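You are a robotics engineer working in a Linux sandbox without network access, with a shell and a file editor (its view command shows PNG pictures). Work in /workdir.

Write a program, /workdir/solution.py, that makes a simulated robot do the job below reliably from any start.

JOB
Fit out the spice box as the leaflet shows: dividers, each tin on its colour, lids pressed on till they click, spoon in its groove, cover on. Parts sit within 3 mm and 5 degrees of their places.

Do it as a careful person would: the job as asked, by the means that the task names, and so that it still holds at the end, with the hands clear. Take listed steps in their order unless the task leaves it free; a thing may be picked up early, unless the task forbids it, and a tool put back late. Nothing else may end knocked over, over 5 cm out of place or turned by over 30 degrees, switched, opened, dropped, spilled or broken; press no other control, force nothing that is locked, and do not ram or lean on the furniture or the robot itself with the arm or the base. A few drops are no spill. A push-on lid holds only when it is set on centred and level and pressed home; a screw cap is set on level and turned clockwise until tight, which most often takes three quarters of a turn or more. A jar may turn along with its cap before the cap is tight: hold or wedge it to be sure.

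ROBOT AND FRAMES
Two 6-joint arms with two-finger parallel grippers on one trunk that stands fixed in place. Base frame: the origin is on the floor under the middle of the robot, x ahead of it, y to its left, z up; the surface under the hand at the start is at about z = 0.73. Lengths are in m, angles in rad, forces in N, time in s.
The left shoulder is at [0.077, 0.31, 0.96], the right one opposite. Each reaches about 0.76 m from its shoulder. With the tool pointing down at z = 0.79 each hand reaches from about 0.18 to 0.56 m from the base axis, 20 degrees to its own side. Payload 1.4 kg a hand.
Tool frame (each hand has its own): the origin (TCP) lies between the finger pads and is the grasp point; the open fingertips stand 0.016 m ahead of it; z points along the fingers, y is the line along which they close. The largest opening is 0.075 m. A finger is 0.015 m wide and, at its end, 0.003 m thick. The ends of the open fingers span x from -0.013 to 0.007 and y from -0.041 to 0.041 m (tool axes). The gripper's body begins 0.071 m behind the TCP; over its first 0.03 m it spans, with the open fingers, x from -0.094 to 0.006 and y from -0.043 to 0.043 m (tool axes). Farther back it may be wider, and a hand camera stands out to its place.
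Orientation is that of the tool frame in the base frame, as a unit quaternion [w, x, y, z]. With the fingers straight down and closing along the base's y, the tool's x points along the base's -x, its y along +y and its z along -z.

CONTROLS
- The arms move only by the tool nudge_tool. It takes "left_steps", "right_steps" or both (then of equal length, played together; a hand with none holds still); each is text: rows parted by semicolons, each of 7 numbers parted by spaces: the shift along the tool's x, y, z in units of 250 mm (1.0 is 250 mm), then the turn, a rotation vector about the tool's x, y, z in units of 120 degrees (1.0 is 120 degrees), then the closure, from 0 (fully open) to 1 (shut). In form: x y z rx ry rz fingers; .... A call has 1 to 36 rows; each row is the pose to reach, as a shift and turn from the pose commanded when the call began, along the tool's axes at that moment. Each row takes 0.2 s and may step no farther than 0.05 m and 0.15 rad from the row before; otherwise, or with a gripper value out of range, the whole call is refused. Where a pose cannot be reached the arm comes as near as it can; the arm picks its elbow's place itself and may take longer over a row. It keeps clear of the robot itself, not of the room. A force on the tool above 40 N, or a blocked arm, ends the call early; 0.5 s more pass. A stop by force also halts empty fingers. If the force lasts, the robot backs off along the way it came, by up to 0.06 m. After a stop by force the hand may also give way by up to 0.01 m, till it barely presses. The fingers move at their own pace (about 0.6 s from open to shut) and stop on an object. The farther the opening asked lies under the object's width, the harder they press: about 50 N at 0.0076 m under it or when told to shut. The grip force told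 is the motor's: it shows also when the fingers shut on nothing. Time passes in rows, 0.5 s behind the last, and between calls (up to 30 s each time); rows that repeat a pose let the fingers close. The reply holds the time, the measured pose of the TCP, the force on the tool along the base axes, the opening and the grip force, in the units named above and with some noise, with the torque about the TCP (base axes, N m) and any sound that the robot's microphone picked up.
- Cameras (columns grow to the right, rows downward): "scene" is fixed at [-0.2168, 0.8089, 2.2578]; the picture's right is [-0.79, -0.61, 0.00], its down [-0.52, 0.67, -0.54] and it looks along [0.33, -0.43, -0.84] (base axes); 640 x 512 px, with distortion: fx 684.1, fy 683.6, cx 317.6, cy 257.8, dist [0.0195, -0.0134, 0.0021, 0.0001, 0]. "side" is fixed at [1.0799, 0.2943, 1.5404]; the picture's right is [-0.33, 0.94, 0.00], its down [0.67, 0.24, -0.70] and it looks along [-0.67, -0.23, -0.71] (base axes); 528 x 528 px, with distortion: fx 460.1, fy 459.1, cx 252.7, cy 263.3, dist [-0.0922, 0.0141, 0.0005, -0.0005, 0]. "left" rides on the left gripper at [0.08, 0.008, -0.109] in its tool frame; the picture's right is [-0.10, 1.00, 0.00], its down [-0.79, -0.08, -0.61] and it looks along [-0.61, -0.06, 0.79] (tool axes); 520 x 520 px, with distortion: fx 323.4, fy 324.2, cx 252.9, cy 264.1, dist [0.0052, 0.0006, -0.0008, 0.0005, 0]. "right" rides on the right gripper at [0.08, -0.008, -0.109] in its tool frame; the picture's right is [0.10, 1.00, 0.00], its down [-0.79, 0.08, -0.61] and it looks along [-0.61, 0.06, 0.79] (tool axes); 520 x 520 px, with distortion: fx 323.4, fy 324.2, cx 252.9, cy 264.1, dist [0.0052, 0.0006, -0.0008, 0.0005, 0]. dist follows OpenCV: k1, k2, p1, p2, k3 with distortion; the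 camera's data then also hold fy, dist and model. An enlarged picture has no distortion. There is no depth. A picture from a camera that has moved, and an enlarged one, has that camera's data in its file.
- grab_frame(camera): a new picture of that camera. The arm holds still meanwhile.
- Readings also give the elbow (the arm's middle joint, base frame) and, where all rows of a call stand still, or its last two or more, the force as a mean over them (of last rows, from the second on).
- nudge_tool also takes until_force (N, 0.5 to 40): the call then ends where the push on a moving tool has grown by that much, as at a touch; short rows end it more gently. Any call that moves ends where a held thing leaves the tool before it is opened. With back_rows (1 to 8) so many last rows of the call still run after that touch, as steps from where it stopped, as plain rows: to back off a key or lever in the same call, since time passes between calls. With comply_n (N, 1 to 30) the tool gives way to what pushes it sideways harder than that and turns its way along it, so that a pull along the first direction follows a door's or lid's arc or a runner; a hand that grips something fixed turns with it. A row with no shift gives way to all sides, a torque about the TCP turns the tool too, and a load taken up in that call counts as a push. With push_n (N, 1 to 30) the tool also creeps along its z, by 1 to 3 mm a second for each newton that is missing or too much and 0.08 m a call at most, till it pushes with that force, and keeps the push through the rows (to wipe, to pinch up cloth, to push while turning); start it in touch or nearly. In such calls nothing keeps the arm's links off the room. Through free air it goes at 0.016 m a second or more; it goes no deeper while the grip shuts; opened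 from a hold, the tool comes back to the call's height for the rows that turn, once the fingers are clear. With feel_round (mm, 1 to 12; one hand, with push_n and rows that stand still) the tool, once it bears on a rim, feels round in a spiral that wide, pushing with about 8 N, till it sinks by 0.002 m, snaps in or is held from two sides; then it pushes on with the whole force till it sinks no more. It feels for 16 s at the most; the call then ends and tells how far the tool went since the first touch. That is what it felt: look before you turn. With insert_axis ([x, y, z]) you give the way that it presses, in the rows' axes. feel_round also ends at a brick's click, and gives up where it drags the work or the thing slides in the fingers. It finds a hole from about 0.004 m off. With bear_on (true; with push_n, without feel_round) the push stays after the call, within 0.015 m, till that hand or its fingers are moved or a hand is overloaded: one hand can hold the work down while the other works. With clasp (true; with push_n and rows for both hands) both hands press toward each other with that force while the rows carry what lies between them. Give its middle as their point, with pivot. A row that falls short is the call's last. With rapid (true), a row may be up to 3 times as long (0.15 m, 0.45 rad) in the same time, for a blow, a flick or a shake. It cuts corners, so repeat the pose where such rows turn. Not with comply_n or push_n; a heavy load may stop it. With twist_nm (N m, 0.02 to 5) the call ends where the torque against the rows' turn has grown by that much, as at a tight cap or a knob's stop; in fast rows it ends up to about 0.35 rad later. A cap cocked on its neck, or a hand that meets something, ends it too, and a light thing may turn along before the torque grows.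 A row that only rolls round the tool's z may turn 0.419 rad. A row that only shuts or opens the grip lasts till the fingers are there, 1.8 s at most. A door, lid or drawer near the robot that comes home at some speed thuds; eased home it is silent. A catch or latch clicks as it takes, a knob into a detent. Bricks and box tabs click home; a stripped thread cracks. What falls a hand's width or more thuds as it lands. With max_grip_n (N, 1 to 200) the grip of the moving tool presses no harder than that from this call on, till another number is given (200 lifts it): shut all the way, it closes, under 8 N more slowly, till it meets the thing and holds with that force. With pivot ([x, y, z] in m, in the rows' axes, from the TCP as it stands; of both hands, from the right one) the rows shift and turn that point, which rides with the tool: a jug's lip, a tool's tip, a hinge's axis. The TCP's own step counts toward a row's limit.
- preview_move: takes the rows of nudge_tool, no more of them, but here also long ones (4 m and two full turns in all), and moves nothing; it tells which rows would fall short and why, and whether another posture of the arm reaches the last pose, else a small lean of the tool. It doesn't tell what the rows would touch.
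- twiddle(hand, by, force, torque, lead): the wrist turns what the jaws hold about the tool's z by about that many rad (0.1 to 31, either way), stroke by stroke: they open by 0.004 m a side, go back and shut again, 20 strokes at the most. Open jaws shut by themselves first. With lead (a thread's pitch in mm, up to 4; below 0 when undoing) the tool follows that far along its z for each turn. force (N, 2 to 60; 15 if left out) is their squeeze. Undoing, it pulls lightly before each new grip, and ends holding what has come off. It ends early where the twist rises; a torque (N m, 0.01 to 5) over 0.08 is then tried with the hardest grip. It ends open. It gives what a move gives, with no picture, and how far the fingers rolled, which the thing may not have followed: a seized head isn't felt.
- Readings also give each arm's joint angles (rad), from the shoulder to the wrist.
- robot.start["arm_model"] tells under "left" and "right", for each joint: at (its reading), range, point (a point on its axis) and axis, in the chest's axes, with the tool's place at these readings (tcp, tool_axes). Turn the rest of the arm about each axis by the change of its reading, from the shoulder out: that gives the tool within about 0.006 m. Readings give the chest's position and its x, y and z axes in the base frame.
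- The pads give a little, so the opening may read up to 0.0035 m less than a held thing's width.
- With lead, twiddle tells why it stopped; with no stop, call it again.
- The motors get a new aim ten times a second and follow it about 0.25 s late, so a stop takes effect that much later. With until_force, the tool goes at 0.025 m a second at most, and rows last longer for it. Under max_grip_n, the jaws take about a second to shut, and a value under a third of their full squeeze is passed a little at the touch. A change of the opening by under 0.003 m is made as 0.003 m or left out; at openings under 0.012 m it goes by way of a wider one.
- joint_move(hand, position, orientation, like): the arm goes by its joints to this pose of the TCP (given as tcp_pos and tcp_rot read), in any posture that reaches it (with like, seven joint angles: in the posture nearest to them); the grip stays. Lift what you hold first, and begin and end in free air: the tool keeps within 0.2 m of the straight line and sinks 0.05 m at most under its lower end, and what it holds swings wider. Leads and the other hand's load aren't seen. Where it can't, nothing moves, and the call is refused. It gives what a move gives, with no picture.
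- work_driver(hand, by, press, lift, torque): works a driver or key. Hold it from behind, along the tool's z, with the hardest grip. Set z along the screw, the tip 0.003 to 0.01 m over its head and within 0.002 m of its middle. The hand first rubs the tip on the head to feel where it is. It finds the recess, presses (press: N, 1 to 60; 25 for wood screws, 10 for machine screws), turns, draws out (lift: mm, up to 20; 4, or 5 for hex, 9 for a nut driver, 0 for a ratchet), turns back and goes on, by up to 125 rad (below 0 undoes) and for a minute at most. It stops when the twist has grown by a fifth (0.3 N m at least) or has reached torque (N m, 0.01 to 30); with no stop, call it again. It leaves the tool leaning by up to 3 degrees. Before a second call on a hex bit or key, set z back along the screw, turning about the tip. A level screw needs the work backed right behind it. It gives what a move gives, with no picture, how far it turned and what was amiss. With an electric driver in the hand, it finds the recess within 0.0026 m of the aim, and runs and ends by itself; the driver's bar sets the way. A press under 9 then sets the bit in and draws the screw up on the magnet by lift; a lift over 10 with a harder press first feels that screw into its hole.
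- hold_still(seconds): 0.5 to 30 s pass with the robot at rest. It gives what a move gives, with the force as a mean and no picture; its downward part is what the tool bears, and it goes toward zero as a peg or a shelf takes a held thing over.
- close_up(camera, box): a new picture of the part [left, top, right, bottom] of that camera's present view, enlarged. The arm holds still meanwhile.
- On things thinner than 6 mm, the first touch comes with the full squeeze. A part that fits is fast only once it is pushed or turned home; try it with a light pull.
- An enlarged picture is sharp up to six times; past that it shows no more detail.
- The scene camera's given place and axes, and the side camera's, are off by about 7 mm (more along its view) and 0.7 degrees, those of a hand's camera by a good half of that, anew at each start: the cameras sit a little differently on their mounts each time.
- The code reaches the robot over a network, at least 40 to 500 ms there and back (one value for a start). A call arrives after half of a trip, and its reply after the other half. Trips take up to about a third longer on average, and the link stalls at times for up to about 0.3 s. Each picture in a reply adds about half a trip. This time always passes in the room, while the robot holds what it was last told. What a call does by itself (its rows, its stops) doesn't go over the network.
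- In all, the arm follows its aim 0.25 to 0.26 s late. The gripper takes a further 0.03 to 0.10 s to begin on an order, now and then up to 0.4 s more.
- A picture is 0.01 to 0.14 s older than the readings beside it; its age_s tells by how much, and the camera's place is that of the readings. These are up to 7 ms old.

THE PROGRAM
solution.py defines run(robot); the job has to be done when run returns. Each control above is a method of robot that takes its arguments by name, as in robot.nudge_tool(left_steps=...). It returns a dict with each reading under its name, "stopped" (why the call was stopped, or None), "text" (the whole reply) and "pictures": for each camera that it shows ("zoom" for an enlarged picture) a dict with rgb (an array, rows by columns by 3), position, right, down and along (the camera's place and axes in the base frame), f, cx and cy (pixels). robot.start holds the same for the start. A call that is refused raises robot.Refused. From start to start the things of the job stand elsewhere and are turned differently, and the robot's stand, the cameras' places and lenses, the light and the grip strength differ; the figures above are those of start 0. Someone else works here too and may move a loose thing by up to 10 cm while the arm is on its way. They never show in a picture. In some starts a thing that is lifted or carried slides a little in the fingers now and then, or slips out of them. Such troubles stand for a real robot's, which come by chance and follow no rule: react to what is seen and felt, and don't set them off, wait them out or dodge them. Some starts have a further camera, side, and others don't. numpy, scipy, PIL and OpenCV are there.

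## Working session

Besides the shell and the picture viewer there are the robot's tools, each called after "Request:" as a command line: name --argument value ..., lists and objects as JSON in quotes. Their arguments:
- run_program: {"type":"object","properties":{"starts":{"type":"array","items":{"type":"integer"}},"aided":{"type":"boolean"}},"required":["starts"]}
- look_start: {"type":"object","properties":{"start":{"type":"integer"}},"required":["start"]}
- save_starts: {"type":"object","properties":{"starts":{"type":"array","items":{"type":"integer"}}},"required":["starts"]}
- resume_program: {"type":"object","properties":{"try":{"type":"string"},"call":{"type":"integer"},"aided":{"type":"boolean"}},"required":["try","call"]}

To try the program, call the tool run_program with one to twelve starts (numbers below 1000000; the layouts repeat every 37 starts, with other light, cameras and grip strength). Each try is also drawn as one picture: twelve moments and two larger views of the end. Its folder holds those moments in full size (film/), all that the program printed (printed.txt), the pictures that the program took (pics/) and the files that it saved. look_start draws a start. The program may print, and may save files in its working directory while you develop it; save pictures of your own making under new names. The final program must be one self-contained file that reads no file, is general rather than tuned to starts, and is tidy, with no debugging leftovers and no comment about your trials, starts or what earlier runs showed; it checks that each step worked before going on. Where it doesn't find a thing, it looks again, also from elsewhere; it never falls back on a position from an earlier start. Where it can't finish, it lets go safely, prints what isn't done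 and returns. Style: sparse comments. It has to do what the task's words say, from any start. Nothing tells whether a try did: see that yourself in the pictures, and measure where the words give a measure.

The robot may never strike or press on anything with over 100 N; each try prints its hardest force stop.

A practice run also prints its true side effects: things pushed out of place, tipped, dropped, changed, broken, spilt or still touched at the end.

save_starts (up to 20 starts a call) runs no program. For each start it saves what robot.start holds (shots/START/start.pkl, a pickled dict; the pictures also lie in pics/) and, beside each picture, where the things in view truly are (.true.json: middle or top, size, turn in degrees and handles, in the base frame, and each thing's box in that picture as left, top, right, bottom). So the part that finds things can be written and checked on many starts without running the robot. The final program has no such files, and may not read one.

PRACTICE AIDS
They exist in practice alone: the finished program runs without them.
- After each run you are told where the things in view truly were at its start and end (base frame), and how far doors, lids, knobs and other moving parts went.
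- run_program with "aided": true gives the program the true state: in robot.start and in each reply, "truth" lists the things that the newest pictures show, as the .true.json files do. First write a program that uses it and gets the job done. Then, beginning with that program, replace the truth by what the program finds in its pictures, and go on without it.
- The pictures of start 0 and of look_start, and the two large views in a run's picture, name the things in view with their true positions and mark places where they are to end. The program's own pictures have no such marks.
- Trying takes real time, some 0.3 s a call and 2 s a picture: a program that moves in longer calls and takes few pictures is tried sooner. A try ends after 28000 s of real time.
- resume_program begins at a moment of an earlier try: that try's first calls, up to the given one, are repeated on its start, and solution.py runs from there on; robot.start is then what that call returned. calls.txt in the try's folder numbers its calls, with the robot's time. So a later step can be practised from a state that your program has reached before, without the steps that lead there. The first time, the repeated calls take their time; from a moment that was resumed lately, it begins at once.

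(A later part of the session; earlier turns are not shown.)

```bash
cd /workdir && cat src/job.py
```

```text
from calib import *  #dev
from grasps import *  #dev
from plan0 import *  #dev
from devkit import mm, note, snap  #dev

SAFE = TABLE + 0.17
RELAY = 1.2
RIM = 0.007
# How far the box may be from where a picture should have it: the spread, and the range to search.
ELSEWHERE = [0.01, 0.01, 0.004, 0.012, 0.012, 0.05], [0.01, 0.01, 0, 0, 0, 0.05]
NUDGED = [0.004, 0.004, 0.0004, 0.003, 0.003, 0.03], [0.006, 0.006, 0, 0, 0, 0.04]
ASKEW = [0.01, 0.01, 0.01, 0.01, 0.01, 0.02], [0.012, 0.012, 0, 0, 0, 0.02]
STEADY = [0.001, 0.001, 0.0015, 0.003, 0.003, 0.003], [0.003, 0.003, 0.003, 0, 0, 0]


def aloft(T):
    """T, moved up to the safe height and out from the robot's plate."""
    return frame(np.maximum(T[:3, 3], [0.25, -1, SAFE]), T[:3, :3])


class Job:
    def __init__(self, robot):
        self.link = Link(robot)
        self.arms = [Arm(self.link, name) for name in ("left", "right")]
        self.world = World()
        self.bare = np.zeros((0, 2))
        self.trip = None
        for thing in self.world.parts:
            thing.grasps = grasps_for(thing)

    def other(self, arm):
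        return self.arms[arm is self.arms[0]]

    # Looking round

    def survey(self):
        """Look over the table with both hands, learn the arms' errors from the box, and find the things."""
        world, views, sightings = self.world, [], []

        def look(arm):
            view = arm.look()
            views.append(view)
            fit = sight_box(view)
            if fit:
                sightings.append((view, inv(view.T) @ fit.T, fit.info))
            return view

        def adjust():
            if not sightings:
                raise Trouble("the box was not found")
            view, seen, _ = max(sightings, key=lambda s: s[2][2, 2])
            T = view.T @ seen
            world.box.put(calibrate(self.arms, sightings, flat(*T[:2, 3], TABLE + FLOOR, yaw_of(T)))[0])
            for view in views:
                view.arm.place(view)

        for arm in self.arms:
            find_mount(arm, [look(arm)])
            arm.closure = 1.0
            for pose in SURVEY[arm.name]:
                arm.move(survey_pose(arm, *pose), rest=3)
                look(arm)
            adjust()
            arm.closure, own = 0.0, []
            for T in calibration_poses(arm, world.box.T[:3, 3], 4):
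                arm.move(T, rest=3)
                own.append(look(arm))
            find_mount(arm, own)
            self.park(arm)
        adjust()
        world.find_room(views)
        plan = Plan(views)
        for thing in [world.cover, world.rack, *sorted(world.tins, key=lambda t: t.colour == "black"),
                      *world.lids, world.spoon]:
            world.locate(thing, plan)
        note("survey", [f"{t.name[:3]}{t.sure * 100:.0f}" for t in world.things if hasattr(t, "sure")])  #dev
        self.bare = plan.bare()

    def find(self, thing):
        """Look for a thing anew: first round where it was last, then all over the table."""
        world, views = self.world, []
        centres = [] if thing.last is None else [thing.last]
        centres += [np.array([x, y, TABLE]) for x, y in SEARCH]
        for k, centre in enumerate(centres):
            arm = self.nearest_arm(centre)
            arm.closure, arm.skew = 1.0, np.eye(4)
            self.park(self.other(arm))
            for T in lookouts(world, arm, centre):
                self.travel(arm, T)
                views.append(arm.look())
            near = k == 0 and thing.last is not None
            area = np.repeat(centre[:2], 2) + [-0.14, 0.14, -0.14, 0.14] if near else AREA
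            sure = world.locate(thing, Plan(views, area)) if views else 0
            note(" find", thing.name, k, len(views), "%.2f" % sure, "c", self.link.robot.count())  #dev
            if sure:
                return
        raise Trouble(f"the {thing.name} was not found")

    # Moving about

    def park(self, arm):
        """Take an arm out of the way; what it holds stays upright."""
        arm.skew, T = np.eye(4), park_pose(arm)
        if arm.holding:
            now = arm.true(arm.aim)
            turn = np.arctan2(*(T[:2, 3] - arm.chain.base)[::-1]) - np.arctan2(*(now[:2, 3] - arm.chain.base)[::-1])
            T = arm.nearest(frame(T[:3, 3] + [0.03, 0, -0.05], rot(UP * turn) @ now[:3, :3]))
        if np.linalg.norm(arm.true(arm.aim)[:3, 3] - T[:3, 3]) > 0.02:
            self.travel(arm, T)

    def watch(self, arm):
        """Have an idle arm look at the box from its own side."""
        T = watch_pose(arm, self.world.box.T[:3, 3])
        if np.linalg.norm(untwist(inv(arm.true(arm.aim)) @ T)) > 0.08:
            arm.closure, arm.skew = 0.0, np.eye(4)
            self.travel(arm, T)

    def travel(self, arm, T):
        """To T by way of the safe height, round the leaflet."""
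        start = arm.true(arm.aim)
        path = arm.route(start, T)
        if np.linalg.norm(T[:2, 3] - start[:2, 3]) > 0.04 or np.linalg.norm(untwist(inv(start) @ T)[3:]) > 0.3:
            A, B = (arm.nearest(aloft(P)) for P in (start, T))
            level = arm.route(A, B)
            for pull in (0.0, 0.04, 0.08, 0.12, 0.16):
                bow = np.sin(np.pi * np.arange(1, len(level)) / len(level)) ** 0.5
                path = [arm.nearest(aloft(flat(-pull * b, 0) @ P)) for b, P in zip(bow, level[:-1])] + [B]
                if min(self.world.headroom(P) for P in path) > min(0.015, *map(self.world.headroom, (A, B))) - 0.002:
                    break
            path = arm.route(start, A) + path + arm.route(B, T)
        arm.follow(path + [T] * 2)
        arm.sync()
        if np.linalg.norm(arm.pose()[:3, 3] - T[:3, 3]) > 0.025:
            raise Trouble(f"the {arm.name} arm does not get to its place")

    # Planning

    def efforts(self, thing, T, tight):
        return [efforts(self.world, arm, thing, thing.grasps, T, tight) for arm in self.arms]

    def cheapest(self, thing, picks, places, care=1.0):
        return min((Trip(arm, thing, thing.grasps, a, b, care) for arm, a, b in zip(self.arms, picks, places)),
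                   key=lambda t: t.cost)

    def nearest_arm(self, point):
        return min((arm for arm in self.arms if not arm.holding), key=lambda a: np.linalg.norm(a.chain.base - point[:2]))

    def drawing(self, thing, length):
        """A trip that draws a thing this far toward the nearer shoulder."""
        arm = self.nearest_arm(thing.T[:3, 3])
        toward = unit(arm.chain.base - thing.T[:2, 3])
        touches = touches_for(thing, toward)
        ends = [efforts(self.world, arm, thing, touches, flat(*toward * s) @ thing.T, False) for s in (0, length)]
        return Trip(arm, thing, touches, *ends)

    def plan(self, thing):
        """The next trip: to the thing's seat, or to a spot on the table from where that is easier."""
        box = self.world.box
        inside = np.linalg.norm((inv(box.T @ thing.seat) @ thing.T)[:3, 3]) < 0.009
        picks, places = self.efforts(thing, thing.T, inside), self.efforts(thing, box.T @ thing.seat, True)
        trip = self.cheapest(thing, picks, picks if inside else places)
        trip.final, trip.inside, total = True, inside, trip.cost
        if total > RELAY + 0.2 and thing.kind != "divider" and not inside:
            for spot in self.spots(thing):
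                first = self.cheapest(thing, picks, self.efforts(thing, spot, True), 0.4)
                second = self.cheapest(thing, self.efforts(thing, spot, False), places)
                if RELAY + first.cost + second.cost < total:
                    trip, total = first, RELAY + first.cost + second.cost
        if thing.kind == "lid" and not trip.final and trip.cost > 3 or thing.kind == "lid" and not np.isfinite(total):
            far = np.linalg.norm(self.nearest_arm(thing.T[:3, 3]).chain.base - thing.T[:2, 3])
            trip = min(trip, self.drawing(thing, max(far - 0.6, 0.03)), key=lambda t: t.cost)
        if not np.isfinite(trip.cost):
            raise Trouble(f"the {thing.name} is out of reach")
        turn = yaw_of(inv(box.T @ thing.seat) @ trip.target)
        if len(thing.symmetry) < 3:
            turn = min(thing.symmetry, key=lambda yaw: abs(wrap(yaw - turn)))
        trip.box, trip.seat = box, thing.seat @ flat(0, 0, 0, turn)
        return trip

    def spots(self, thing):
        """Free places on the table where a thing can be put down, handy for both arms."""
        world = self.world
        xy = lattice((0.2, -0.25), (0.55, 0.45), 0.01)
        bare = cKDTree(self.bare)
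        xy = xy[[bare.query(p + disc(thing.radius + 0.006, 0.008))[0].max() < 0.005 for p in xy]]
        gap = world.distance(np.column_stack([xy, np.full(len(xy), TABLE + 0.004)]), world.others(thing))
        xy, chosen = xy[gap > thing.radius + 0.02], []
        for wish in ((0.33, 0.02), (0.38, -0.06), (0.33, 0.12), (0.42, 0.0)) if len(xy) else ():
            p = xy[np.argmin(np.linalg.norm(xy - wish, axis=1))]
            if all(np.linalg.norm(p - c) > 0.02 for c in chosen):
                chosen.append(p)
        return [flat(*p, TABLE, yaw) for p in chosen for yaw in (turns(6) if len(thing.symmetry) < 3 else [0])]

    def pair_lids(self):
        """Give each tin the lid that is easiest to bring to it."""
        world = self.world
        seats = [tin.seat @ flat(0, 0, NECK) for tin in world.tins]
        places = [self.efforts(world.lids[0], world.box.T @ seat, True) for seat in seats]
        costs = np.zeros((len(seats), len(seats)))
        for i, lid in enumerate(world.lids):
            if lid.T is not None:
                picks = self.efforts(lid, lid.T, False)
                costs[i] = [min(self.cheapest(lid, picks, p).cost, 4) for p in places]
        for lid, k in zip(world.lids, linear_sum_assignment(costs)[1]):
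            lid.tin, lid.seat, lid.name = world.tins[k], seats[k], f"lid of the {world.tins[k].name}"
        world.parts[9:15] = sorted(world.lids, key=lambda lid: 1 if lid.T is None else lid.T[0, 3])

    # Taking and leaving

    def sight(self, trip, within):
        """Place anew the thing that the hand is about to take; returns the tool's pose for the grasp."""
        world, thing = self.world, trip.thing
        view, turn = trip.arm.look(), inv(thing.stand(thing.T)) @ trip.source
        if thing in world.rack.riders and within > 0.01:
            fit = world.fit(world.rack, world.rack.T, view)
            note(" rack %.2f/%d" % (fit.support, fit.count), mm(untwist(inv(world.rack.T) @ fit.T)))  #dev
            if fit.support < 0.4:
                raise Missing(world.rack)
            world.rack.put(fit.T)
        if thing.kind == "divider":
            fit = Fit([view], thing.shape, thing.T, [0.002, 0.001, 0.0005, 0.003, 0.002, 0.005],
                      world.around(thing, thing.T), [0, 0.002, 0, 0, 0, 0], (0.002, 0.001))
        else:
            fit = world.fit(thing, thing.T, view, within)
        note(" seen %.2f/%d" % (fit.support, fit.count), mm(untwist(inv(thing.T) @ fit.T)), "c", self.link.robot.count())  #dev
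        snap(self, [fit])  #dev
        if fit.support < 0.4:
            raise Missing(thing)
        thing.put(fit.T)
        trip.source = thing.stand(thing.T) @ turn
        return trip.source @ trip.grasp.T

    def opening(self, trip, T):
        """As wide an opening as is of use and fits between the things around."""
        for opening in np.linspace(trip.grasp.wide, trip.grasp.loose, 4):
            P, room = hand_points(round(opening, 4))
            if self.world.clearance(apply(T, P), room, trip.thing) > 0.002:
                break
        return opening

    def approach(self, trip):
        """Bring the fingers to their place at the thing, looking twice on the way."""
        arm, T, mate = trip.arm, trip.source @ trip.grasp.T, self.other(trip.arm)
        if min(np.linalg.norm(mate.pose()[:2, 3] - P[:2, 3]) for P in (T, trip.target)) < 0.27 or mate.pose()[2, 3] < 0.96:
            self.park(mate)
        height = max(0.03, TABLE + 0.075 - T[2, 3])
        arm.closure, arm.skew = 1 - self.opening(trip, T) / OPEN, np.eye(4)
        self.travel(arm, arm.nearest(raised(T, height)))
        arm.descend(raised(self.sight(trip, 0.012), -0.002 if trip.grasp.width else 0.004), height - 0.006)
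        T = self.sight(trip, 0.004)
        n = self.link.robot.count()  #dev
        miss = arm.trim(T, [0, 0, 0.01], 0.0013, 0.0015) if trip.grasp.width else np.zeros(4)
        note(" trim", self.link.robot.count() - n, mm(miss))  #dev
        return T, miss

    def draw(self, trip):
        """Draw a thing over the table with the shut fingertips."""
        arm, thing, way = trip.arm, trip.thing, trip.target[:3, 3] - trip.source[:3, 3]
        T, _ = self.approach(trip)
        force = 1.5 * (thing.kind == "lid")
        arm.move(raised(T, 0.004), 0.005, 3)
        def peek(tag):  #dev
            if thing.kind != "lid": return  #dev
            fit = self.world.fit(thing, thing.T, arm.look(), 0.025); snap(self, [fit]); thing.put(thing.stand(fit.T))  #dev
            d = apply(arm.pose(), TIP) - fit.T[:3, 3]  #dev
            note("  peek", tag, "%.2f" % fit.support, "tip out %.1f side %.1f z %.1f" % (-d @ unit(way) * 1e3, d @ np.cross(UP, unit(way)) * 1e3, d[2] * 1e3), "moved", mm(untwist(inv(T0) @ fit.T)), "c", self.link.robot.count())  #dev
        T0 = thing.T; peek("hover")  #dev
        arm.send([arm.pressing(arm.order(T), TIP, f) for f in np.linspace(0, force, 5)])
        peek("down")  #dev
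        for part in np.split(np.linspace(0, 1, 33)[1:], 4):
            arm.send([arm.pressing(arm.order(frame(way * s) @ T), TIP, force) for s in part])
            thing.put(frame(way / 4 * 0.7) @ thing.T); peek("%.2f" % part[-1])  #dev
        thing.put(T0)  #dev
        note(" drawn", mm(untwist(inv(frame(way) @ T) @ arm.pose())), arm.reading("wrist_force"))  #dev
        arm.move(raised(arm.pose(), 0.05), 0.008)
        thing.put(frame(way) @ thing.T)
        self.world.lose(thing)

    def draw_box(self):
        """Draw the box a little nearer if it stands at the end of the arms' reach."""
        world, box = self.world, self.world.box
        places = [self.efforts(d, box.T @ d.seat, True) for d in world.dividers]
        far = max(self.cheapest(d, p, p).cost for d, p in zip(world.dividers, places))
        wall = apply(box.T, np.insert(border(0.0995, 0.088, 0.01) - [0, 0.01825], 2, -0.005, 1))
        for length in (0.045, 0.035) if far > 4 else ():
            trip = self.trip = self.drawing(box, length)
            if np.isfinite(trip.cost):
                way = (trip.target - trip.source)[:3, 3]
                note("box", trip.arm.name, "draw cost %.2f far %.3f" % (trip.cost, far), length, world.distance(wall + way, world.others(box)).min())  #dev
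                if world.distance(wall + way, world.others(box)).min() > 0.002:
                    return self.draw(trip)

    def pick(self, trip):
        world, arm, thing, grasp = self.world, trip.arm, trip.thing, trip.grasp
        T, miss = self.approach(trip)
< truncated lines 296-354 >
...d((trip.thing.shape, own.tool @ trip.held))
            fit = Fit([view], box.outline(tin), box.T, sigma, scene, search)
            self.said += " %.2f/%d " % (fit.support, fit.count) + mm(untwist(inv(box.T) @ fit.T))  #dev
            self.debug.append(fit)  #dev
            return fit

        def correct(view, T, fit, lasting=True):
            shift = T @ inv(fit.T)
            view.T, view.tool = shift @ view.T, shift @ view.tool
            if lasting:
                view.arm.skew = shift @ view.arm.skew

        covered = trip.thing is world.cover
        if covered and anew:
            fit = sight(far, *ASKEW)
        else:
            fit = sight(own, *ELSEWHERE) if anew else sight(far, *NUDGED)
            if fit.support > 0.3:
                box.put(upright(frame(np.r_[fit.T[:2, 3], box.T[2, 3]], fit.T[:3, :3])))
        if fit.support <= 0.3:
            note(self.said); snap(self, self.debug)  #dev
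            raise Missing(box)
        correct(own if anew and not covered else far, box.T, fit, anew)
        if covered:
            T = own.tool @ trip.held if arm.holding else trip.thing.T
            fits = [Fit([view], trip.thing.shape, T, ELSEWHERE[0], search=ASKEW[1]) for view in (far, own)]
            self.said += "".join(" c %.2f/%d " % (f.support, f.count) + mm(untwist(inv(T) @ f.T)) for f in fits)  #dev
            self.debug += fits  #dev
            if fits[0].support < 0.3:
                raise Missing(box)
            correct(own, fits[0].T, fits[1])
        elif anew:
            correct(far, box.T, sight(far, *ASKEW))
        else:
            correct(own, box.T, sight(own, *STEADY))
        trip.views = own, far
        return own, far

    def observe(self, trip, anew=False):
        """The held thing's pose from its seat."""
        world, thing = self.world, trip.thing
        views = self.views(trip, anew)
        tool = inv(trip.held)
        pinch = flat(*apply(tool, [0, 0, 0.005]), np.arctan2(-tool[0, 1], tool[1, 1]))
        fit = Fit(views, thing.shape, views[0].tool @ trip.held, [0.004, 0.0006, 0.004, 0.006, 0.06, 0.005],
                  world.scene(), [0.003, 0, 0.005, 0, 0.08, 0], (0.002, 0.0012, 0.0008), 0.03, pinch)
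        trip.held = inv(views[0].tool) @ fit.T
        X = inv(world.box.T @ trip.seat) @ fit.T
        snap(self, self.debug + [fit])  #dev
        note("  obs", mm(untwist(X)), "| %.2f/%d" % (fit.support, fit.count), mm(untwist(trip.grasp.T @ trip.held)), "|" + self.said, "| F", trip.arm.reading("wrist_force")[2], "c", self.link.robot.count())  #dev
        return X

    def refit(self, trip, thing):
        """Place anew a tin or a lid that stands in the box."""
        world = self.world
        scene = world.scene(thing, thing.tin)
        if trip.arm.holding:
            scene.append((trip.thing.shape, trip.views[0].tool @ trip.held))
        fit = Fit(trip.views, thing.shape, thing.T, [0.002, 0.002, 0.0005, 0.002, 0.002, 0.001], scene,
                  [0.003, 0.003, 0, 0, 0, 0], (0.002, 0.0012, 0.0008), 0.03)
        if fit.count > 40 and fit.support > 0.45:
            world.stow(thing, frame(np.r_[fit.T[:2, 3], thing.T[2, 3]], thing.T[:3, :3]))
        self.said += " %.2f/%d:%.1f,%.1f" % (fit.support, fit.count, *(world.offset(thing)[:2, 3] * 1000))  #dev

    def check(self, trip):
        """See where the thing has come to rest, and whether the tins still stand in their places."""
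        world, thing = self.world, trip.thing
        guess = inv(world.box.T) @ thing.T
        views = self.views(trip)
        fit = Fit(views, thing.shape, world.box.T @ guess,
                  [0.005, 0.005, 0.005, 0.03, 0.03, 0.05 if len(thing.symmetry) < 3 else 0.001],
                  world.scene(thing), [0.004, 0.004, 0.004, 0, 0, 0], (0.002, 0.0012, 0.0008), 0.03)
        X = inv(world.box.T @ trip.seat) @ fit.T
        snap(self, self.debug + [fit])  #dev
        note("  rests", mm(untwist(X)), "| %.2f/%d" % (fit.support, fit.count), "|" + self.said, "c", self.link.robot.count())  #dev
        if fit.support < 0.25:
            raise Missing(thing)
        level = X[2, 3] < 0.002 and tilt_of(X) < 0.06
        thing.fast = thing.fast and X[2, 3] < 0.004
        world.stow(thing, world.box.T @ trip.seat @ (flat(*X[:2, 3], 0, yaw_of(X)) if level else X))
        thing.done = level and world.placed(thing) and (thing.kind != "lid" or thing.fast)
        self.said = "   others"  #dev
        for tin in world.tins if thing.kind != "cover" else ():
            top = tin.load()[-1]
            if top.done and top is not thing and tin is not thing.tin:
                self.refit(trip, top)
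                top.done = world.placed(top)
        note(self.said)  #dev

    # Setting things in

    def hover(self, trip, height):
        if not trip.inside:
            self.travel(trip.arm, trip.arm.nearest(trip.goal(height)))
        self.watch(self.other(trip.arm))
        trip.bias = np.zeros(3)
        return self.observe(trip, True)

    def sway(self, trip, X, rows, sizes):
        """Bring the held thing slowly toward a pose from its seat, while the wrist sways it."""
        arm = trip.arm
        way = untwist(inv(arm.aim) @ arm.order(trip.goal(0, frame(trip.bias) @ X)))
        arm.wiggle([arm.aim @ twist(way * min(1, k / (rows - 4))) for k in range(1, rows + 1)],
                   trip.held[:3, 3], trip.box.T @ trip.seat, sizes)
        return self.observe(trip)

    def lower(self, trip, X, rows=14, sizes=(0.003, 0.003, 0.012)):
        """Sway down to a pose in free air, and learn how far the arm trails."""
        seen = self.sway(trip, X, rows, sizes)
        trip.bias -= [0.7, 0.7, 0.9] * np.clip(seen[:3, 3] - X[:3, 3], -0.006, 0.006)
        trip.bias = np.clip(trip.bias, [-0.008, -0.008, -0.005], 0.008)
        return seen

    def settle(self, trip, X):
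        """From X, bring the held thing or the fingertips onto its seat or just over it, as near the middle as may be."""
        for attempt in range(7):
            least = max(-apply(inv(trip.held), FINGER[2:5])[:, 2].min(), 0)
            gap = X[2, 3] - least
            near = np.hypot(*X[:2, 3]) < 0.0013 + 0.0002 * attempt and abs(yaw_of(X)) < 0.04
            if gap < 0.002 and near or gap > 0.007 and attempt > 1 or attempt == 6:
                break
            if gap < 0.005:
                trip.arm.slide(UP * (trip.goal(least + 0.006)[2, 3] - trip.arm.true(trip.arm.aim)[2, 3]), 0.003)
            X = self.lower(trip, flat(0, 0, least + 0.0004))
        if gap > 0.004:
            raise Trouble(f"the {trip.thing.name} does not go down onto its seat")

    def set_divider(self, trip):
        arm, half, bias = trip.arm, trip.thing.radius, np.zeros(3)
        X = self.hover(trip, 0.05)
        if not trip.inside:
            arm.descend(trip.goal(0.031), 0.012)
            X = self.observe(trip)
        for step in range(14):
            target, foot = trip.box.T @ trip.seat, trip.held[:3, 3]
            ends = X[2, 3] + half * X[2, 0] * np.array([-1, 1])
            if ends.max() < 0.0012:
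                return
            if ends.max() < 0.0268:
                way = untwist(inv(arm.aim) @ arm.order(trip.goal(max(X[2, 3] - 0.012, -0.005))))
                arm.wiggle([arm.aim @ twist(way * min(1, k / 9)) for k in range(1, 13)], foot, target, [0.002, 0.002, 0.012])
            else:
                bias -= 0.6 * np.r_[X[:2, 3], yaw_of(X)]
                pitch = np.clip(untwist(X)[4], -0.02, 0.02) * (ends.min() < 0.0265)
                T = trip.goal(0.029 - half * abs(pitch), flat(*bias[:2], 0, bias[2]) @ frame(R=rot([0, pitch, 0])))
                arm.wiggle([arm.order(raised(arm.lag(T), -0.007 * min(1, k / 24))) for k in range(1, 31)],
                           foot, target, [0.0025, 0.005, 0.026])
            X = self.observe(trip)
        raise Trouble(f"the {trip.thing.name} does not go into its slots")

    def set_tin(self, trip):
        X = self.hover(trip, 0.06)
        if not trip.inside:
            self.lower(trip, flat(0, 0, 0.036))
            X = self.lower(trip, flat(0, 0, 0.008), 18)
        self.settle(trip, X)

    def hook(self, trip):
        """Tip the lid a little, so that its low edge finds its way round the tin's neck."""
        arm, tin, seat = trip.arm, trip.thing.tin, trip.box.T @ trip.seat
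        inward = np.r_[seat[:2, :2].T @ unit(arm.chain.base - seat[:2, 3]), 0]
        tilt = frame(R=rot(0.07 * np.cross(UP, inward)))
        for attempt in range(5):
            self.refit(trip, tin)
            note("   tin", self.said.split()[-1])  #dev
            over = flat(*(inv(trip.box.T @ trip.seat) @ tin.T)[:2, 3]) @ frame(0.0012 * inward) @ tilt
            arm.move(trip.goal(0.02, over), 0.01, 0)
            self.lower(trip, raised(over, 0.011), 14, (0.004, 0.004, 0))
            X = self.sway(trip, raised(over, 0.003), 28, (0.004, 0.004, 0))
            if X[2, 3] < RIM - 0.0014:
                return
            arm.slide(UP * 0.025)
            self.observe(trip)
        raise Trouble(f"the {trip.thing.name} does not go on")

    def press(self, trip, limit):
        """Press straight down on the held thing until it clicks, then ease off."""
        arm, force = trip.arm, 0
        rest = arm.aim
        for more in (10, 7, 4, 3, 3, 3, 3, 3):
            arm.send([arm.pressing(rest, trip.held[:3, 3], force + more * k / 6) for k in range(1, 7)])
            force += more
            note("  push", force, arm.reading("wrist_force"), self.link.sounds)  #dev
            if self.clicked() or np.linalg.norm(arm.reading("wrist_force")) > limit:
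                break
        arm.send([arm.pressing(rest, trip.held[:3, 3], f) for f in np.linspace(force, 0, 12)])

    def clicked(self):
        return "snap" in self.link.sounds or "click" in self.link.sounds

    def pull(self, trip):
        """Lift the lid a little, and see whether its tin comes along."""
        tin = trip.thing.tin
        self.lower(trip, flat(0, 0, 0.011))
        lid = trip.views[0].tool @ trip.held
        scene = self.world.scene(tin) + [(trip.thing.shape, lid)]
        along, left = (Fit(trip.views, tin.shape, T, [0.002, 0.002, 0.0005, 0.01, 0.01, 0.001], scene,
                           [0.003, 0.003, 0, 0, 0, 0], (0.001, 0.0008), 0.03) for T in (lid @ flat(0, 0, -NECK), tin.T))
        note("   pull %.2f/%d %.2f/%d" % (along.support, along.count, left.support, left.count))  #dev
        return along.support > left.support

    def set_lid(self, trip):
        lid = trip.thing
        X = self.hover(trip, 0.04)
        self.link.sounds = ""
        if X[2, 3] > RIM - 0.0014 and not lid.fast:
            self.hook(trip)
        for limit in () if lid.fast else (28, 32):
            if not self.clicked():
                self.sway(trip, flat(0, 0, 0.001), 16, (0.004, 0.004, 0))
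                self.press(trip, limit)
        lid.fast = lid.fast or self.clicked() or self.pull(trip)
        if not lid.fast:
            raise Trouble(f"the {lid.name} does not click")
        if self.link.sounds: self.pull(trip)  #dev
        self.settle(trip, self.observe(trip))

    def set_spoon(self, trip):
        X = self.hover(trip, 0.06)
        if not trip.inside:
            self.lower(trip, flat(0, 0, 0.026))
            X = self.lower(trip, flat(0, 0, 0.012))
        self.settle(trip, X)

    def set_cover(self, trip):
        X = self.hover(trip, 0.06)
        if not trip.inside:
            self.lower(trip, flat(0, 0, 0.03))
            X = self.lower(trip, flat(0, 0, 0.013))
        for attempt in range(5):
            X = self.sway(trip, flat(0, 0, 0.001 - 0.002 * attempt), 30, (0.004, 0.004, 0.02))
            if X[2, 3] < 0.0012:
                return
        raise Trouble("the cover does not go on")

    # The job

    def step(self, thing):
        """One trip with a thing, or the rest of it."""
        world = self.world
        for lost in (world.box, world.rack if thing in world.rack.riders else thing):
            if lost.T is None and not (lost is thing and self.holding()):
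                self.find(lost)
        if not self.holding():
            self.trip = None
            self.trip = trip = self.plan(thing)
            note(thing.name, trip.arm.name, "inside" if trip.inside else "final" if trip.final else "relay" if trip.grasp.width else "draw", "cost %.2f lean %.0f" % (trip.cost, np.degrees(trip.grasp.lean)), "bend %.2f %.2f" % tuple(trip.arm.chain.bend(trip.arm.posture(T @ trip.grasp.T)) for T in (trip.source, trip.target)), "t", self.link.last["t"], "call", self.link.robot.count())  #dev
            if not trip.grasp.width:
                return self.draw(trip)
            self.pick(trip)
        if not self.trip.final:
            return self.put_down(self.trip)
        getattr(self, "set_" + thing.kind)(self.trip)
        self.let_go(self.trip)
        self.check(self.trip)

    def holding(self):
        return any(arm.holding for arm in self.arms)

    def recover(self, trouble):
        """Draw the working hand back after something has gone wrong."""
        trip = self.trip
        if isinstance(trouble, Missing):
            self.world.lose(trouble.thing)
        if trip is None:
            return
        arm = trip.arm
        if not arm.holding:
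            self.world.mishaps.append(trip.source @ trip.grasp.T)
        if arm.holding and arm.reading("opening") < arm.holding:
            trip.thing.put(arm.pose() @ trip.held)
            self.world.lose(trip.thing)
            arm.holding = 0
        for _ in range(4) if not trip.inside or not arm.holding else ():
            try:
                arm.slide(UP * np.clip(TABLE + 0.13 - arm.pose()[2, 3], 0.002, 0.1), 0.005)
                return arm.sync()
            except Trouble:
                continue

    def leave(self):
        """Set down whatever is still held, and take both hands clear."""
        if self.holding():
            with contextlib.suppress(Trouble):
                self.shed(self.trip)
        for arm in self.arms:
            with contextlib.suppress(Trouble):
                self.park(arm)

    def work(self):
        world = self.world
        try:
            if world.box.tries: raise StopIteration  #dev
            world.box.tries = 1  #dev
            self.draw_box()
        except StopIteration: pass  #dev
        except Trouble as trouble:
            self.recover(trouble)
        while world.todo():
            thing = world.todo()[0]
            if self.holding():
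                thing = self.trip.thing
            if thing.kind == "lid" and thing.tin is None:
                self.pair_lids()
            thing.tries += 1
            if thing.tries > 9:
                raise Trouble(f"the {thing.name} could not be put in its place")
            try:
                self.step(thing)
            except Trouble as trouble:
                note("TROUBLE", trouble, "c", self.link.robot.count())  #dev
                self.recover(trouble)
            self.after(thing)  #dev
```

```bash
cd /workdir && sed -n 292,358p src/job.py; cat src/grasps.py src/plan0.py src/main.py
```

```text
    def pick(self, trip):
        world, arm, thing, grasp = self.world, trip.arm, trip.thing, trip.grasp
        T, miss = self.approach(trip)
        push = arm.reading("wrist_force")[2]
        if np.hypot(*miss[:2]) > 0.005 or miss[2] < (-0.002 if push > 18 else -0.006):
            raise Trouble(f"the fingers do not get to the {thing.name}")
        if thing.kind == "spoon" and push < 10 and apply(T, TIP)[2] < TABLE + 0.005:
            arm.slide(-UP * (0.003 + max(-miss[2], 0)), 0.001)
        trip.held = inv(arm.pose()) @ trip.source
        trip.held[1, 3] = 0
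        arm.grip(0)
        note(" grip", arm.reading("opening"), arm.reading("grip_force"))  #dev
        if abs(arm.reading("opening") + 0.001 - grasp.width) > 0.0035:
            arm.grip(self.opening(trip, T))
            raise Missing(thing)
        if thing.kind in ("tin", "lid") and not trip.inside:
            self.bare = np.vstack([self.bare, disc(0.035, 0.004) + thing.T[:2, 3]])
        world.take(thing)
        arm.holding = max(grasp.width - 0.005, 0.0015)
        if not trip.inside:
            arm.slide(UP * 0.02, 0.005)

    def let_go(self, trip):
        arm, T = trip.arm, trip.arm.pose()
        trip.thing.put(T @ trip.held)
        arm.holding = 0
        arm.grip(self.opening(trip, T))
        arm.slide(UP * max(0.035, TABLE + 0.095 - T[2, 3]), 0.006)
        arm.sync()

    def put_down(self, trip):
        arm, thing = trip.arm, trip.thing
        goal, arm.skew = trip.target @ inv(trip.held), np.eye(4)
        self.travel(arm, arm.nearest(raised(goal, 0.055)))
        arm.descend(raised(goal, -0.004), 0.03)
        self.let_go(trip)
        thing.put(flat(*thing.T[:2, 3], TABLE, yaw_of(thing.T)))

    def shed(self, trip):
        """Put the held thing down on the table, where it was taken if there is no better spot."""
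        ways = [(efforts(self.world, trip.arm, trip.thing, [trip.grasp], spot, True)[0]) for spot in self.spots(trip.thing)]
        trip.target = min(ways + [(9, trip.source)], key=lambda way: way[0])[1]
        self.put_down(trip)

    # Watching the work in the box

    def views(self, trip, anew=False):
        """A picture from the working hand and one from the other, each set right by the box.

        At first the working hand tells where the box stands; after that the still one tells how it moves.
        """
        world, box, arm, tin = self.world, self.world.box, trip.arm, trip.thing.tin
        own = arm.look()
        far = self.other(arm).zoom(apply(box.T, lattice((-0.105, -0.11, -0.01), (0.105, 0.075, 0.06), 0.1)))
        for part in gripper_parts(own.opening):
            far.block(apply(own.tool, part), 0.005)
        self.said, self.debug = "", []  #dev

        def sight(view, sigma, search):
            scene = world.scene(*box.load(tin))
            if arm.holding:
                scene.append((trip.thing.shape, own.tool @ trip.held))
            fit = Fit([view], box.outline(tin), box.T, sigma, scene, search)
            self.said += " %.2f/%d " % (fit.support, fit.count) + mm(untwist(inv(box.T) @ fit.T))  #dev
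            self.debug.append(fit)  #dev
            return fit
from arm import *  #dev
from things import *  #dev
from plan0 import *  #dev

LEANS = np.radians(np.arange(-30, 56, 5))
TIP = np.array([0, 0, 0.0157])


class Grasp:
    """The tool's pose in a thing's frame, with the thing's width there and the opening to come with."""

    def __init__(self, T, width=0.0, wide=0.0, cost=0.0):
        self.T, self.width, self.wide, self.loose, self.cost = T, width, wide, min(width + 0.008, wide), cost
        self.lean = np.arccos(-T[2, 2])  #dev


def pinch(x, foot, yaw, lean, width, wide, cost=0.0):
    """A grasp at x along the thing, with the fingertips' lowest corner at the height foot."""
    R = pointing(yaw, lean)
    height = foot + 0.0052 * np.cos(lean) + 0.0055 * abs(np.sin(lean))
    cost += 4 * lean ** 2 + 30 * max(abs(lean) - 0.45, 0) ** 2
    return Grasp(frame([x, 0, height] - R @ [0, 0, 0.0105], R), width, wide, cost)


def touch(point, R, cost=0.0):
    return Grasp(frame(point - R @ TIP, R), cost=cost)


def grasps_for(thing):
    if thing.kind == "divider":
        best = 0.072 - thing.radius
        return [pinch(x, 0.004, 0, lean, 0.005, 0.019, 25 * abs(x - best) + 4 * lean ** 2) for lean in LEANS[2:-4]
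                for x in best + np.arange(-0.05, 0.021, 0.01) if abs(x) < 0.7 * thing.radius]
    if thing.kind == "tin":
        return [pinch(0, 0.0305, 0, lean, 0.047, 0.066) for lean in LEANS]
    if thing.kind == "lid":
        return [pinch(0, 0.0112, 0, lean, 0.0143, 0.032) for lean in LEANS]
    if thing.kind == "spoon":
        return [pinch(x, 0, yaw, lean, 0.006, 0.022, 20 * abs(x - 0.005))
                for x in (-0.015, -0.005, 0.005, 0.015) for yaw in turns(2) for lean in LEANS[:-3]]
    return [pinch(0, 0.0555, yaw, lean, 0.0224, 0.045, 4 * lean ** 2) for yaw in turns(18) for lean in LEANS[3:-4]]


def touches_for(thing, toward):
    """Ways to draw a thing along: a lid by a finger laid over its knob, the box from behind its near wall."""
    if thing.kind == "lid":
        return [touch([0.007, 0, 0.026], pointing(0, lean) @ rot(UP * roll), 0.5 * lean)
                for lean in (0.9, 1.0, 1.1, 1.15, 1.2, 1.25) for roll in (-1.5, 1.5)]
    way = thing.T[:2, :2].T @ toward
    point = way * np.min(np.array([0.073, 0.043]) / np.abs(way))
    return [touch(np.r_[point, 0.014], pointing(np.arctan2(-way[1], -way[0]), lean), lean) for lean in (0.2, 0.3, 0.4)]


def lookouts(world, arm, point):
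    """Two poses from which an arm sees this point of the table from different sides."""
    bearing, found = np.arctan2(*(point[:2] - arm.chain.base)[::-1]), []
    for side in (0.45, -0.45):
        poses = [gazing(arm, point, pointing(bearing + side * share, lean), 0.33)
                 for lean in sorted(np.arange(-0.4, 0.8, 0.1), key=abs) for share in (1, 0.4)]
        found += [T for T in poses if T[2, 3] > TABLE + 0.14 and T[0, 3] > 0.22 and world.headroom(T) > 0.03
                  and strain(arm, T, 0) < 0.5][:1]
    return found


def strain(arm, T, care):
    """What speaks against the posture that holds the tool at T; infinite where it is out of reach."""
    idle = PARK["right" if arm.name == "left" else "left"]
    if np.linalg.norm(apply(T, [[0, 0, 0], [0.08, 0, -0.11], [0, 0, -0.2]])[:, :2] - idle[:2], axis=1).min() < 0.2:
        return np.inf
    slack = arm.slack(T)
    if slack > 0.05:
        slack = min(slack, arm.slack(raised(T, 0.03)) + 0.02)
    if slack < 0.05:
        return np.inf
    q = arm.posture(T)
    bend = 2 * np.arccos(min(np.cos(arm.chain.bend(q) / 2) + 0.012, 0.997))
    return 30 * max(0.2 - slack, 0) ** 2 + 0.05 * q[5] ** 2 + care * (1 / np.sin(min(bend, np.pi / 2)) - 1) ** 2


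def efforts(world, arm, thing, grasps, T, placing):
    """For each grasp of a thing at T: the least cost, and the pose in which the hand then has the thing.

    Near the robot, a flat thing may be rolled a little in taking it.
    """
    rolls = (0, -0.08, 0.08, -0.16, 0.16) if thing.kind in ("divider", "spoon") and T[0, 3] < 0.3 and not placing else (0,)
    stances = [(20 * roll ** 2, thing.stand(T) @ frame(R=rot(UP * yaw) @ rot([roll, 0, 0])))
               for yaw in thing.symmetry for roll in rolls]
    found = []
    for grasp in grasps:
        P, room = hand_points(grasp.loose if placing else grasp.wide)
        best = (np.inf, None)
        for cost, S in sorted(((c + strain(arm, S @ grasp.T, 2.0 if placing else 0.4), S) for c, S in stances),
                              key=lambda s: s[0]):
            if cost >= best[0]:
                break
            gap, berth = world.clearance(apply(S @ grasp.T, P), room, thing), arm.berth(S @ grasp.T, P)
            if gap > 0.001 and berth > -0.005:
                cost += 150 * max(0.005 - gap, 0) + 120 * max(0.018 - berth, 0) + world.misgiving(S @ grasp.T)
                best = min(best, (cost, S), key=lambda b: b[0])
        found.append(best)
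    return found


class Trip:
    """The cheapest way for one arm to bring a thing from one pose to another, given the efforts at both."""

    def __init__(self, arm, thing, grasps, picks, places, care=1.0):
        costs = [care * g.cost + a[0] + b[0] for g, a, b in zip(grasps, picks, places)]
        k = int(np.argmin(costs))
        self.arm, self.thing, self.cost, self.grasp = arm, thing, costs[k], grasps[k]
        self.source, self.target, self.final, self.inside = picks[k][1], places[k][1], False, False

    def goal(self, height=0.0, offset=np.eye(4)):
        """The tool's pose that holds the thing so high over its seat."""
        return raised(self.box.T @ self.seat @ offset @ inv(self.held), height)
from arm import *  #dev

SURVEY = {"left": [(0.3, 0.1, 0.2), (0.3, 0.1, -0.15), (-0.4, -0.3, -0.15), (-0.4, -0.3, 0.3), (-0.9, -0.8, 0.1)],
          "right": [(0.2, -0.25, 0.3), (0.2, -0.1, -0.15), (0.8, 0.5, -0.15), (0.8, 0.3, 0.3), (0.8, 0.8, 0.25)]}
PARK = {"left": (0.27, 0.43, 1.0), "right": (0.29, -0.31, 1.0)}
WATCH = {"left": (0.29, 0.47, 1.05), "right": (0.28, -0.28, 1.05)}
SEARCH = [(0.33, 0.42), (0.52, 0.42), (0.3, 0.15), (0.5, 0.15), (0.3, -0.08), (0.55, -0.08), (0.3, -0.3), (0.58, -0.3)]


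def survey_pose(arm, bearing, yaw, lean):
    r = 0.29 + 0.2 * lean
    return frame(np.r_[arm.chain.base + r * np.array([np.cos(bearing), np.sin(bearing)]), 0.97], pointing(yaw, lean))


def park_pose(arm):
    return frame(PARK[arm.name], pointing(0, 0.1))


def watch_pose(arm, point):
    eye = np.array(WATCH[arm.name])
    way = point - eye
    R = pointing(np.arctan2(way[1], way[0]), np.arctan2(np.hypot(*way[:2]), -way[2]) - 0.32)
    return frame(eye - R @ arm.mount[:3, 3], R)


def gazing(arm, point, R, distance, row=130):
    """The tool's pose with these axes from which its camera has the point in the given row."""
    ray = R @ arm.mount[:3, :3] @ unit([0, (row - 264) / 324, 1])
    return frame(point - distance * ray - R @ arm.mount[:3, 3], R)


def calibration_poses(arm, centre, count):
    """Poses that see the box and together tell the most about the arm's errors."""
    rng = np.random.default_rng(0)
    bearing = np.arctan2(*(centre[:2] - arm.chain.base)[::-1])
    poses = []
    for yaw, lean, side, distance in rng.uniform([-1.7, -0.25, -0.5, 0.25], [1.7, 0.55, 0.5, 0.36], (1500, 4)):
        T = gazing(arm, centre, pointing(bearing + yaw, lean) @ rot([side, 0, 0]), distance)
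        steep = (T @ arm.mount)[2, 3] - centre[2] > 0.72 * distance
        if steep and T[2, 3] > TABLE + 0.14 and 0.27 < T[0, 3] < centre[0] + 0.02 and arm.reaches(T, 0.12):
            poses.append(T)
    rows = [arm.sensitivity(T)[1] * ERROR_SPREAD / np.repeat([0.0007, 0.002], 3)[:, None] for T in poses[:120]]
    info, chosen = np.eye(len(ERROR_SPREAD)), []
    for _ in range(count):
        best = int(np.argmax([np.linalg.slogdet(info + J.T @ J)[1] for J in rows]))
        J = rows.pop(best)
        info += J.T @ J
        chosen.append(poses.pop(best))
    return sorted(chosen, key=lambda T: arm.chain.joints(T)[5])
from job import *  #dev


def run(robot):
    job = Job(robot)
    try:
        job.survey()
        job.work()
    except Trouble as trouble:
        print(f"Stopped: {trouble}.")
    finally:
        job.leave()
    left = [thing.name for thing in job.world.todo()]
    print("Not done: " + ", ".join(left) + "." if left else "The spice box is fitted out and covered.")
```

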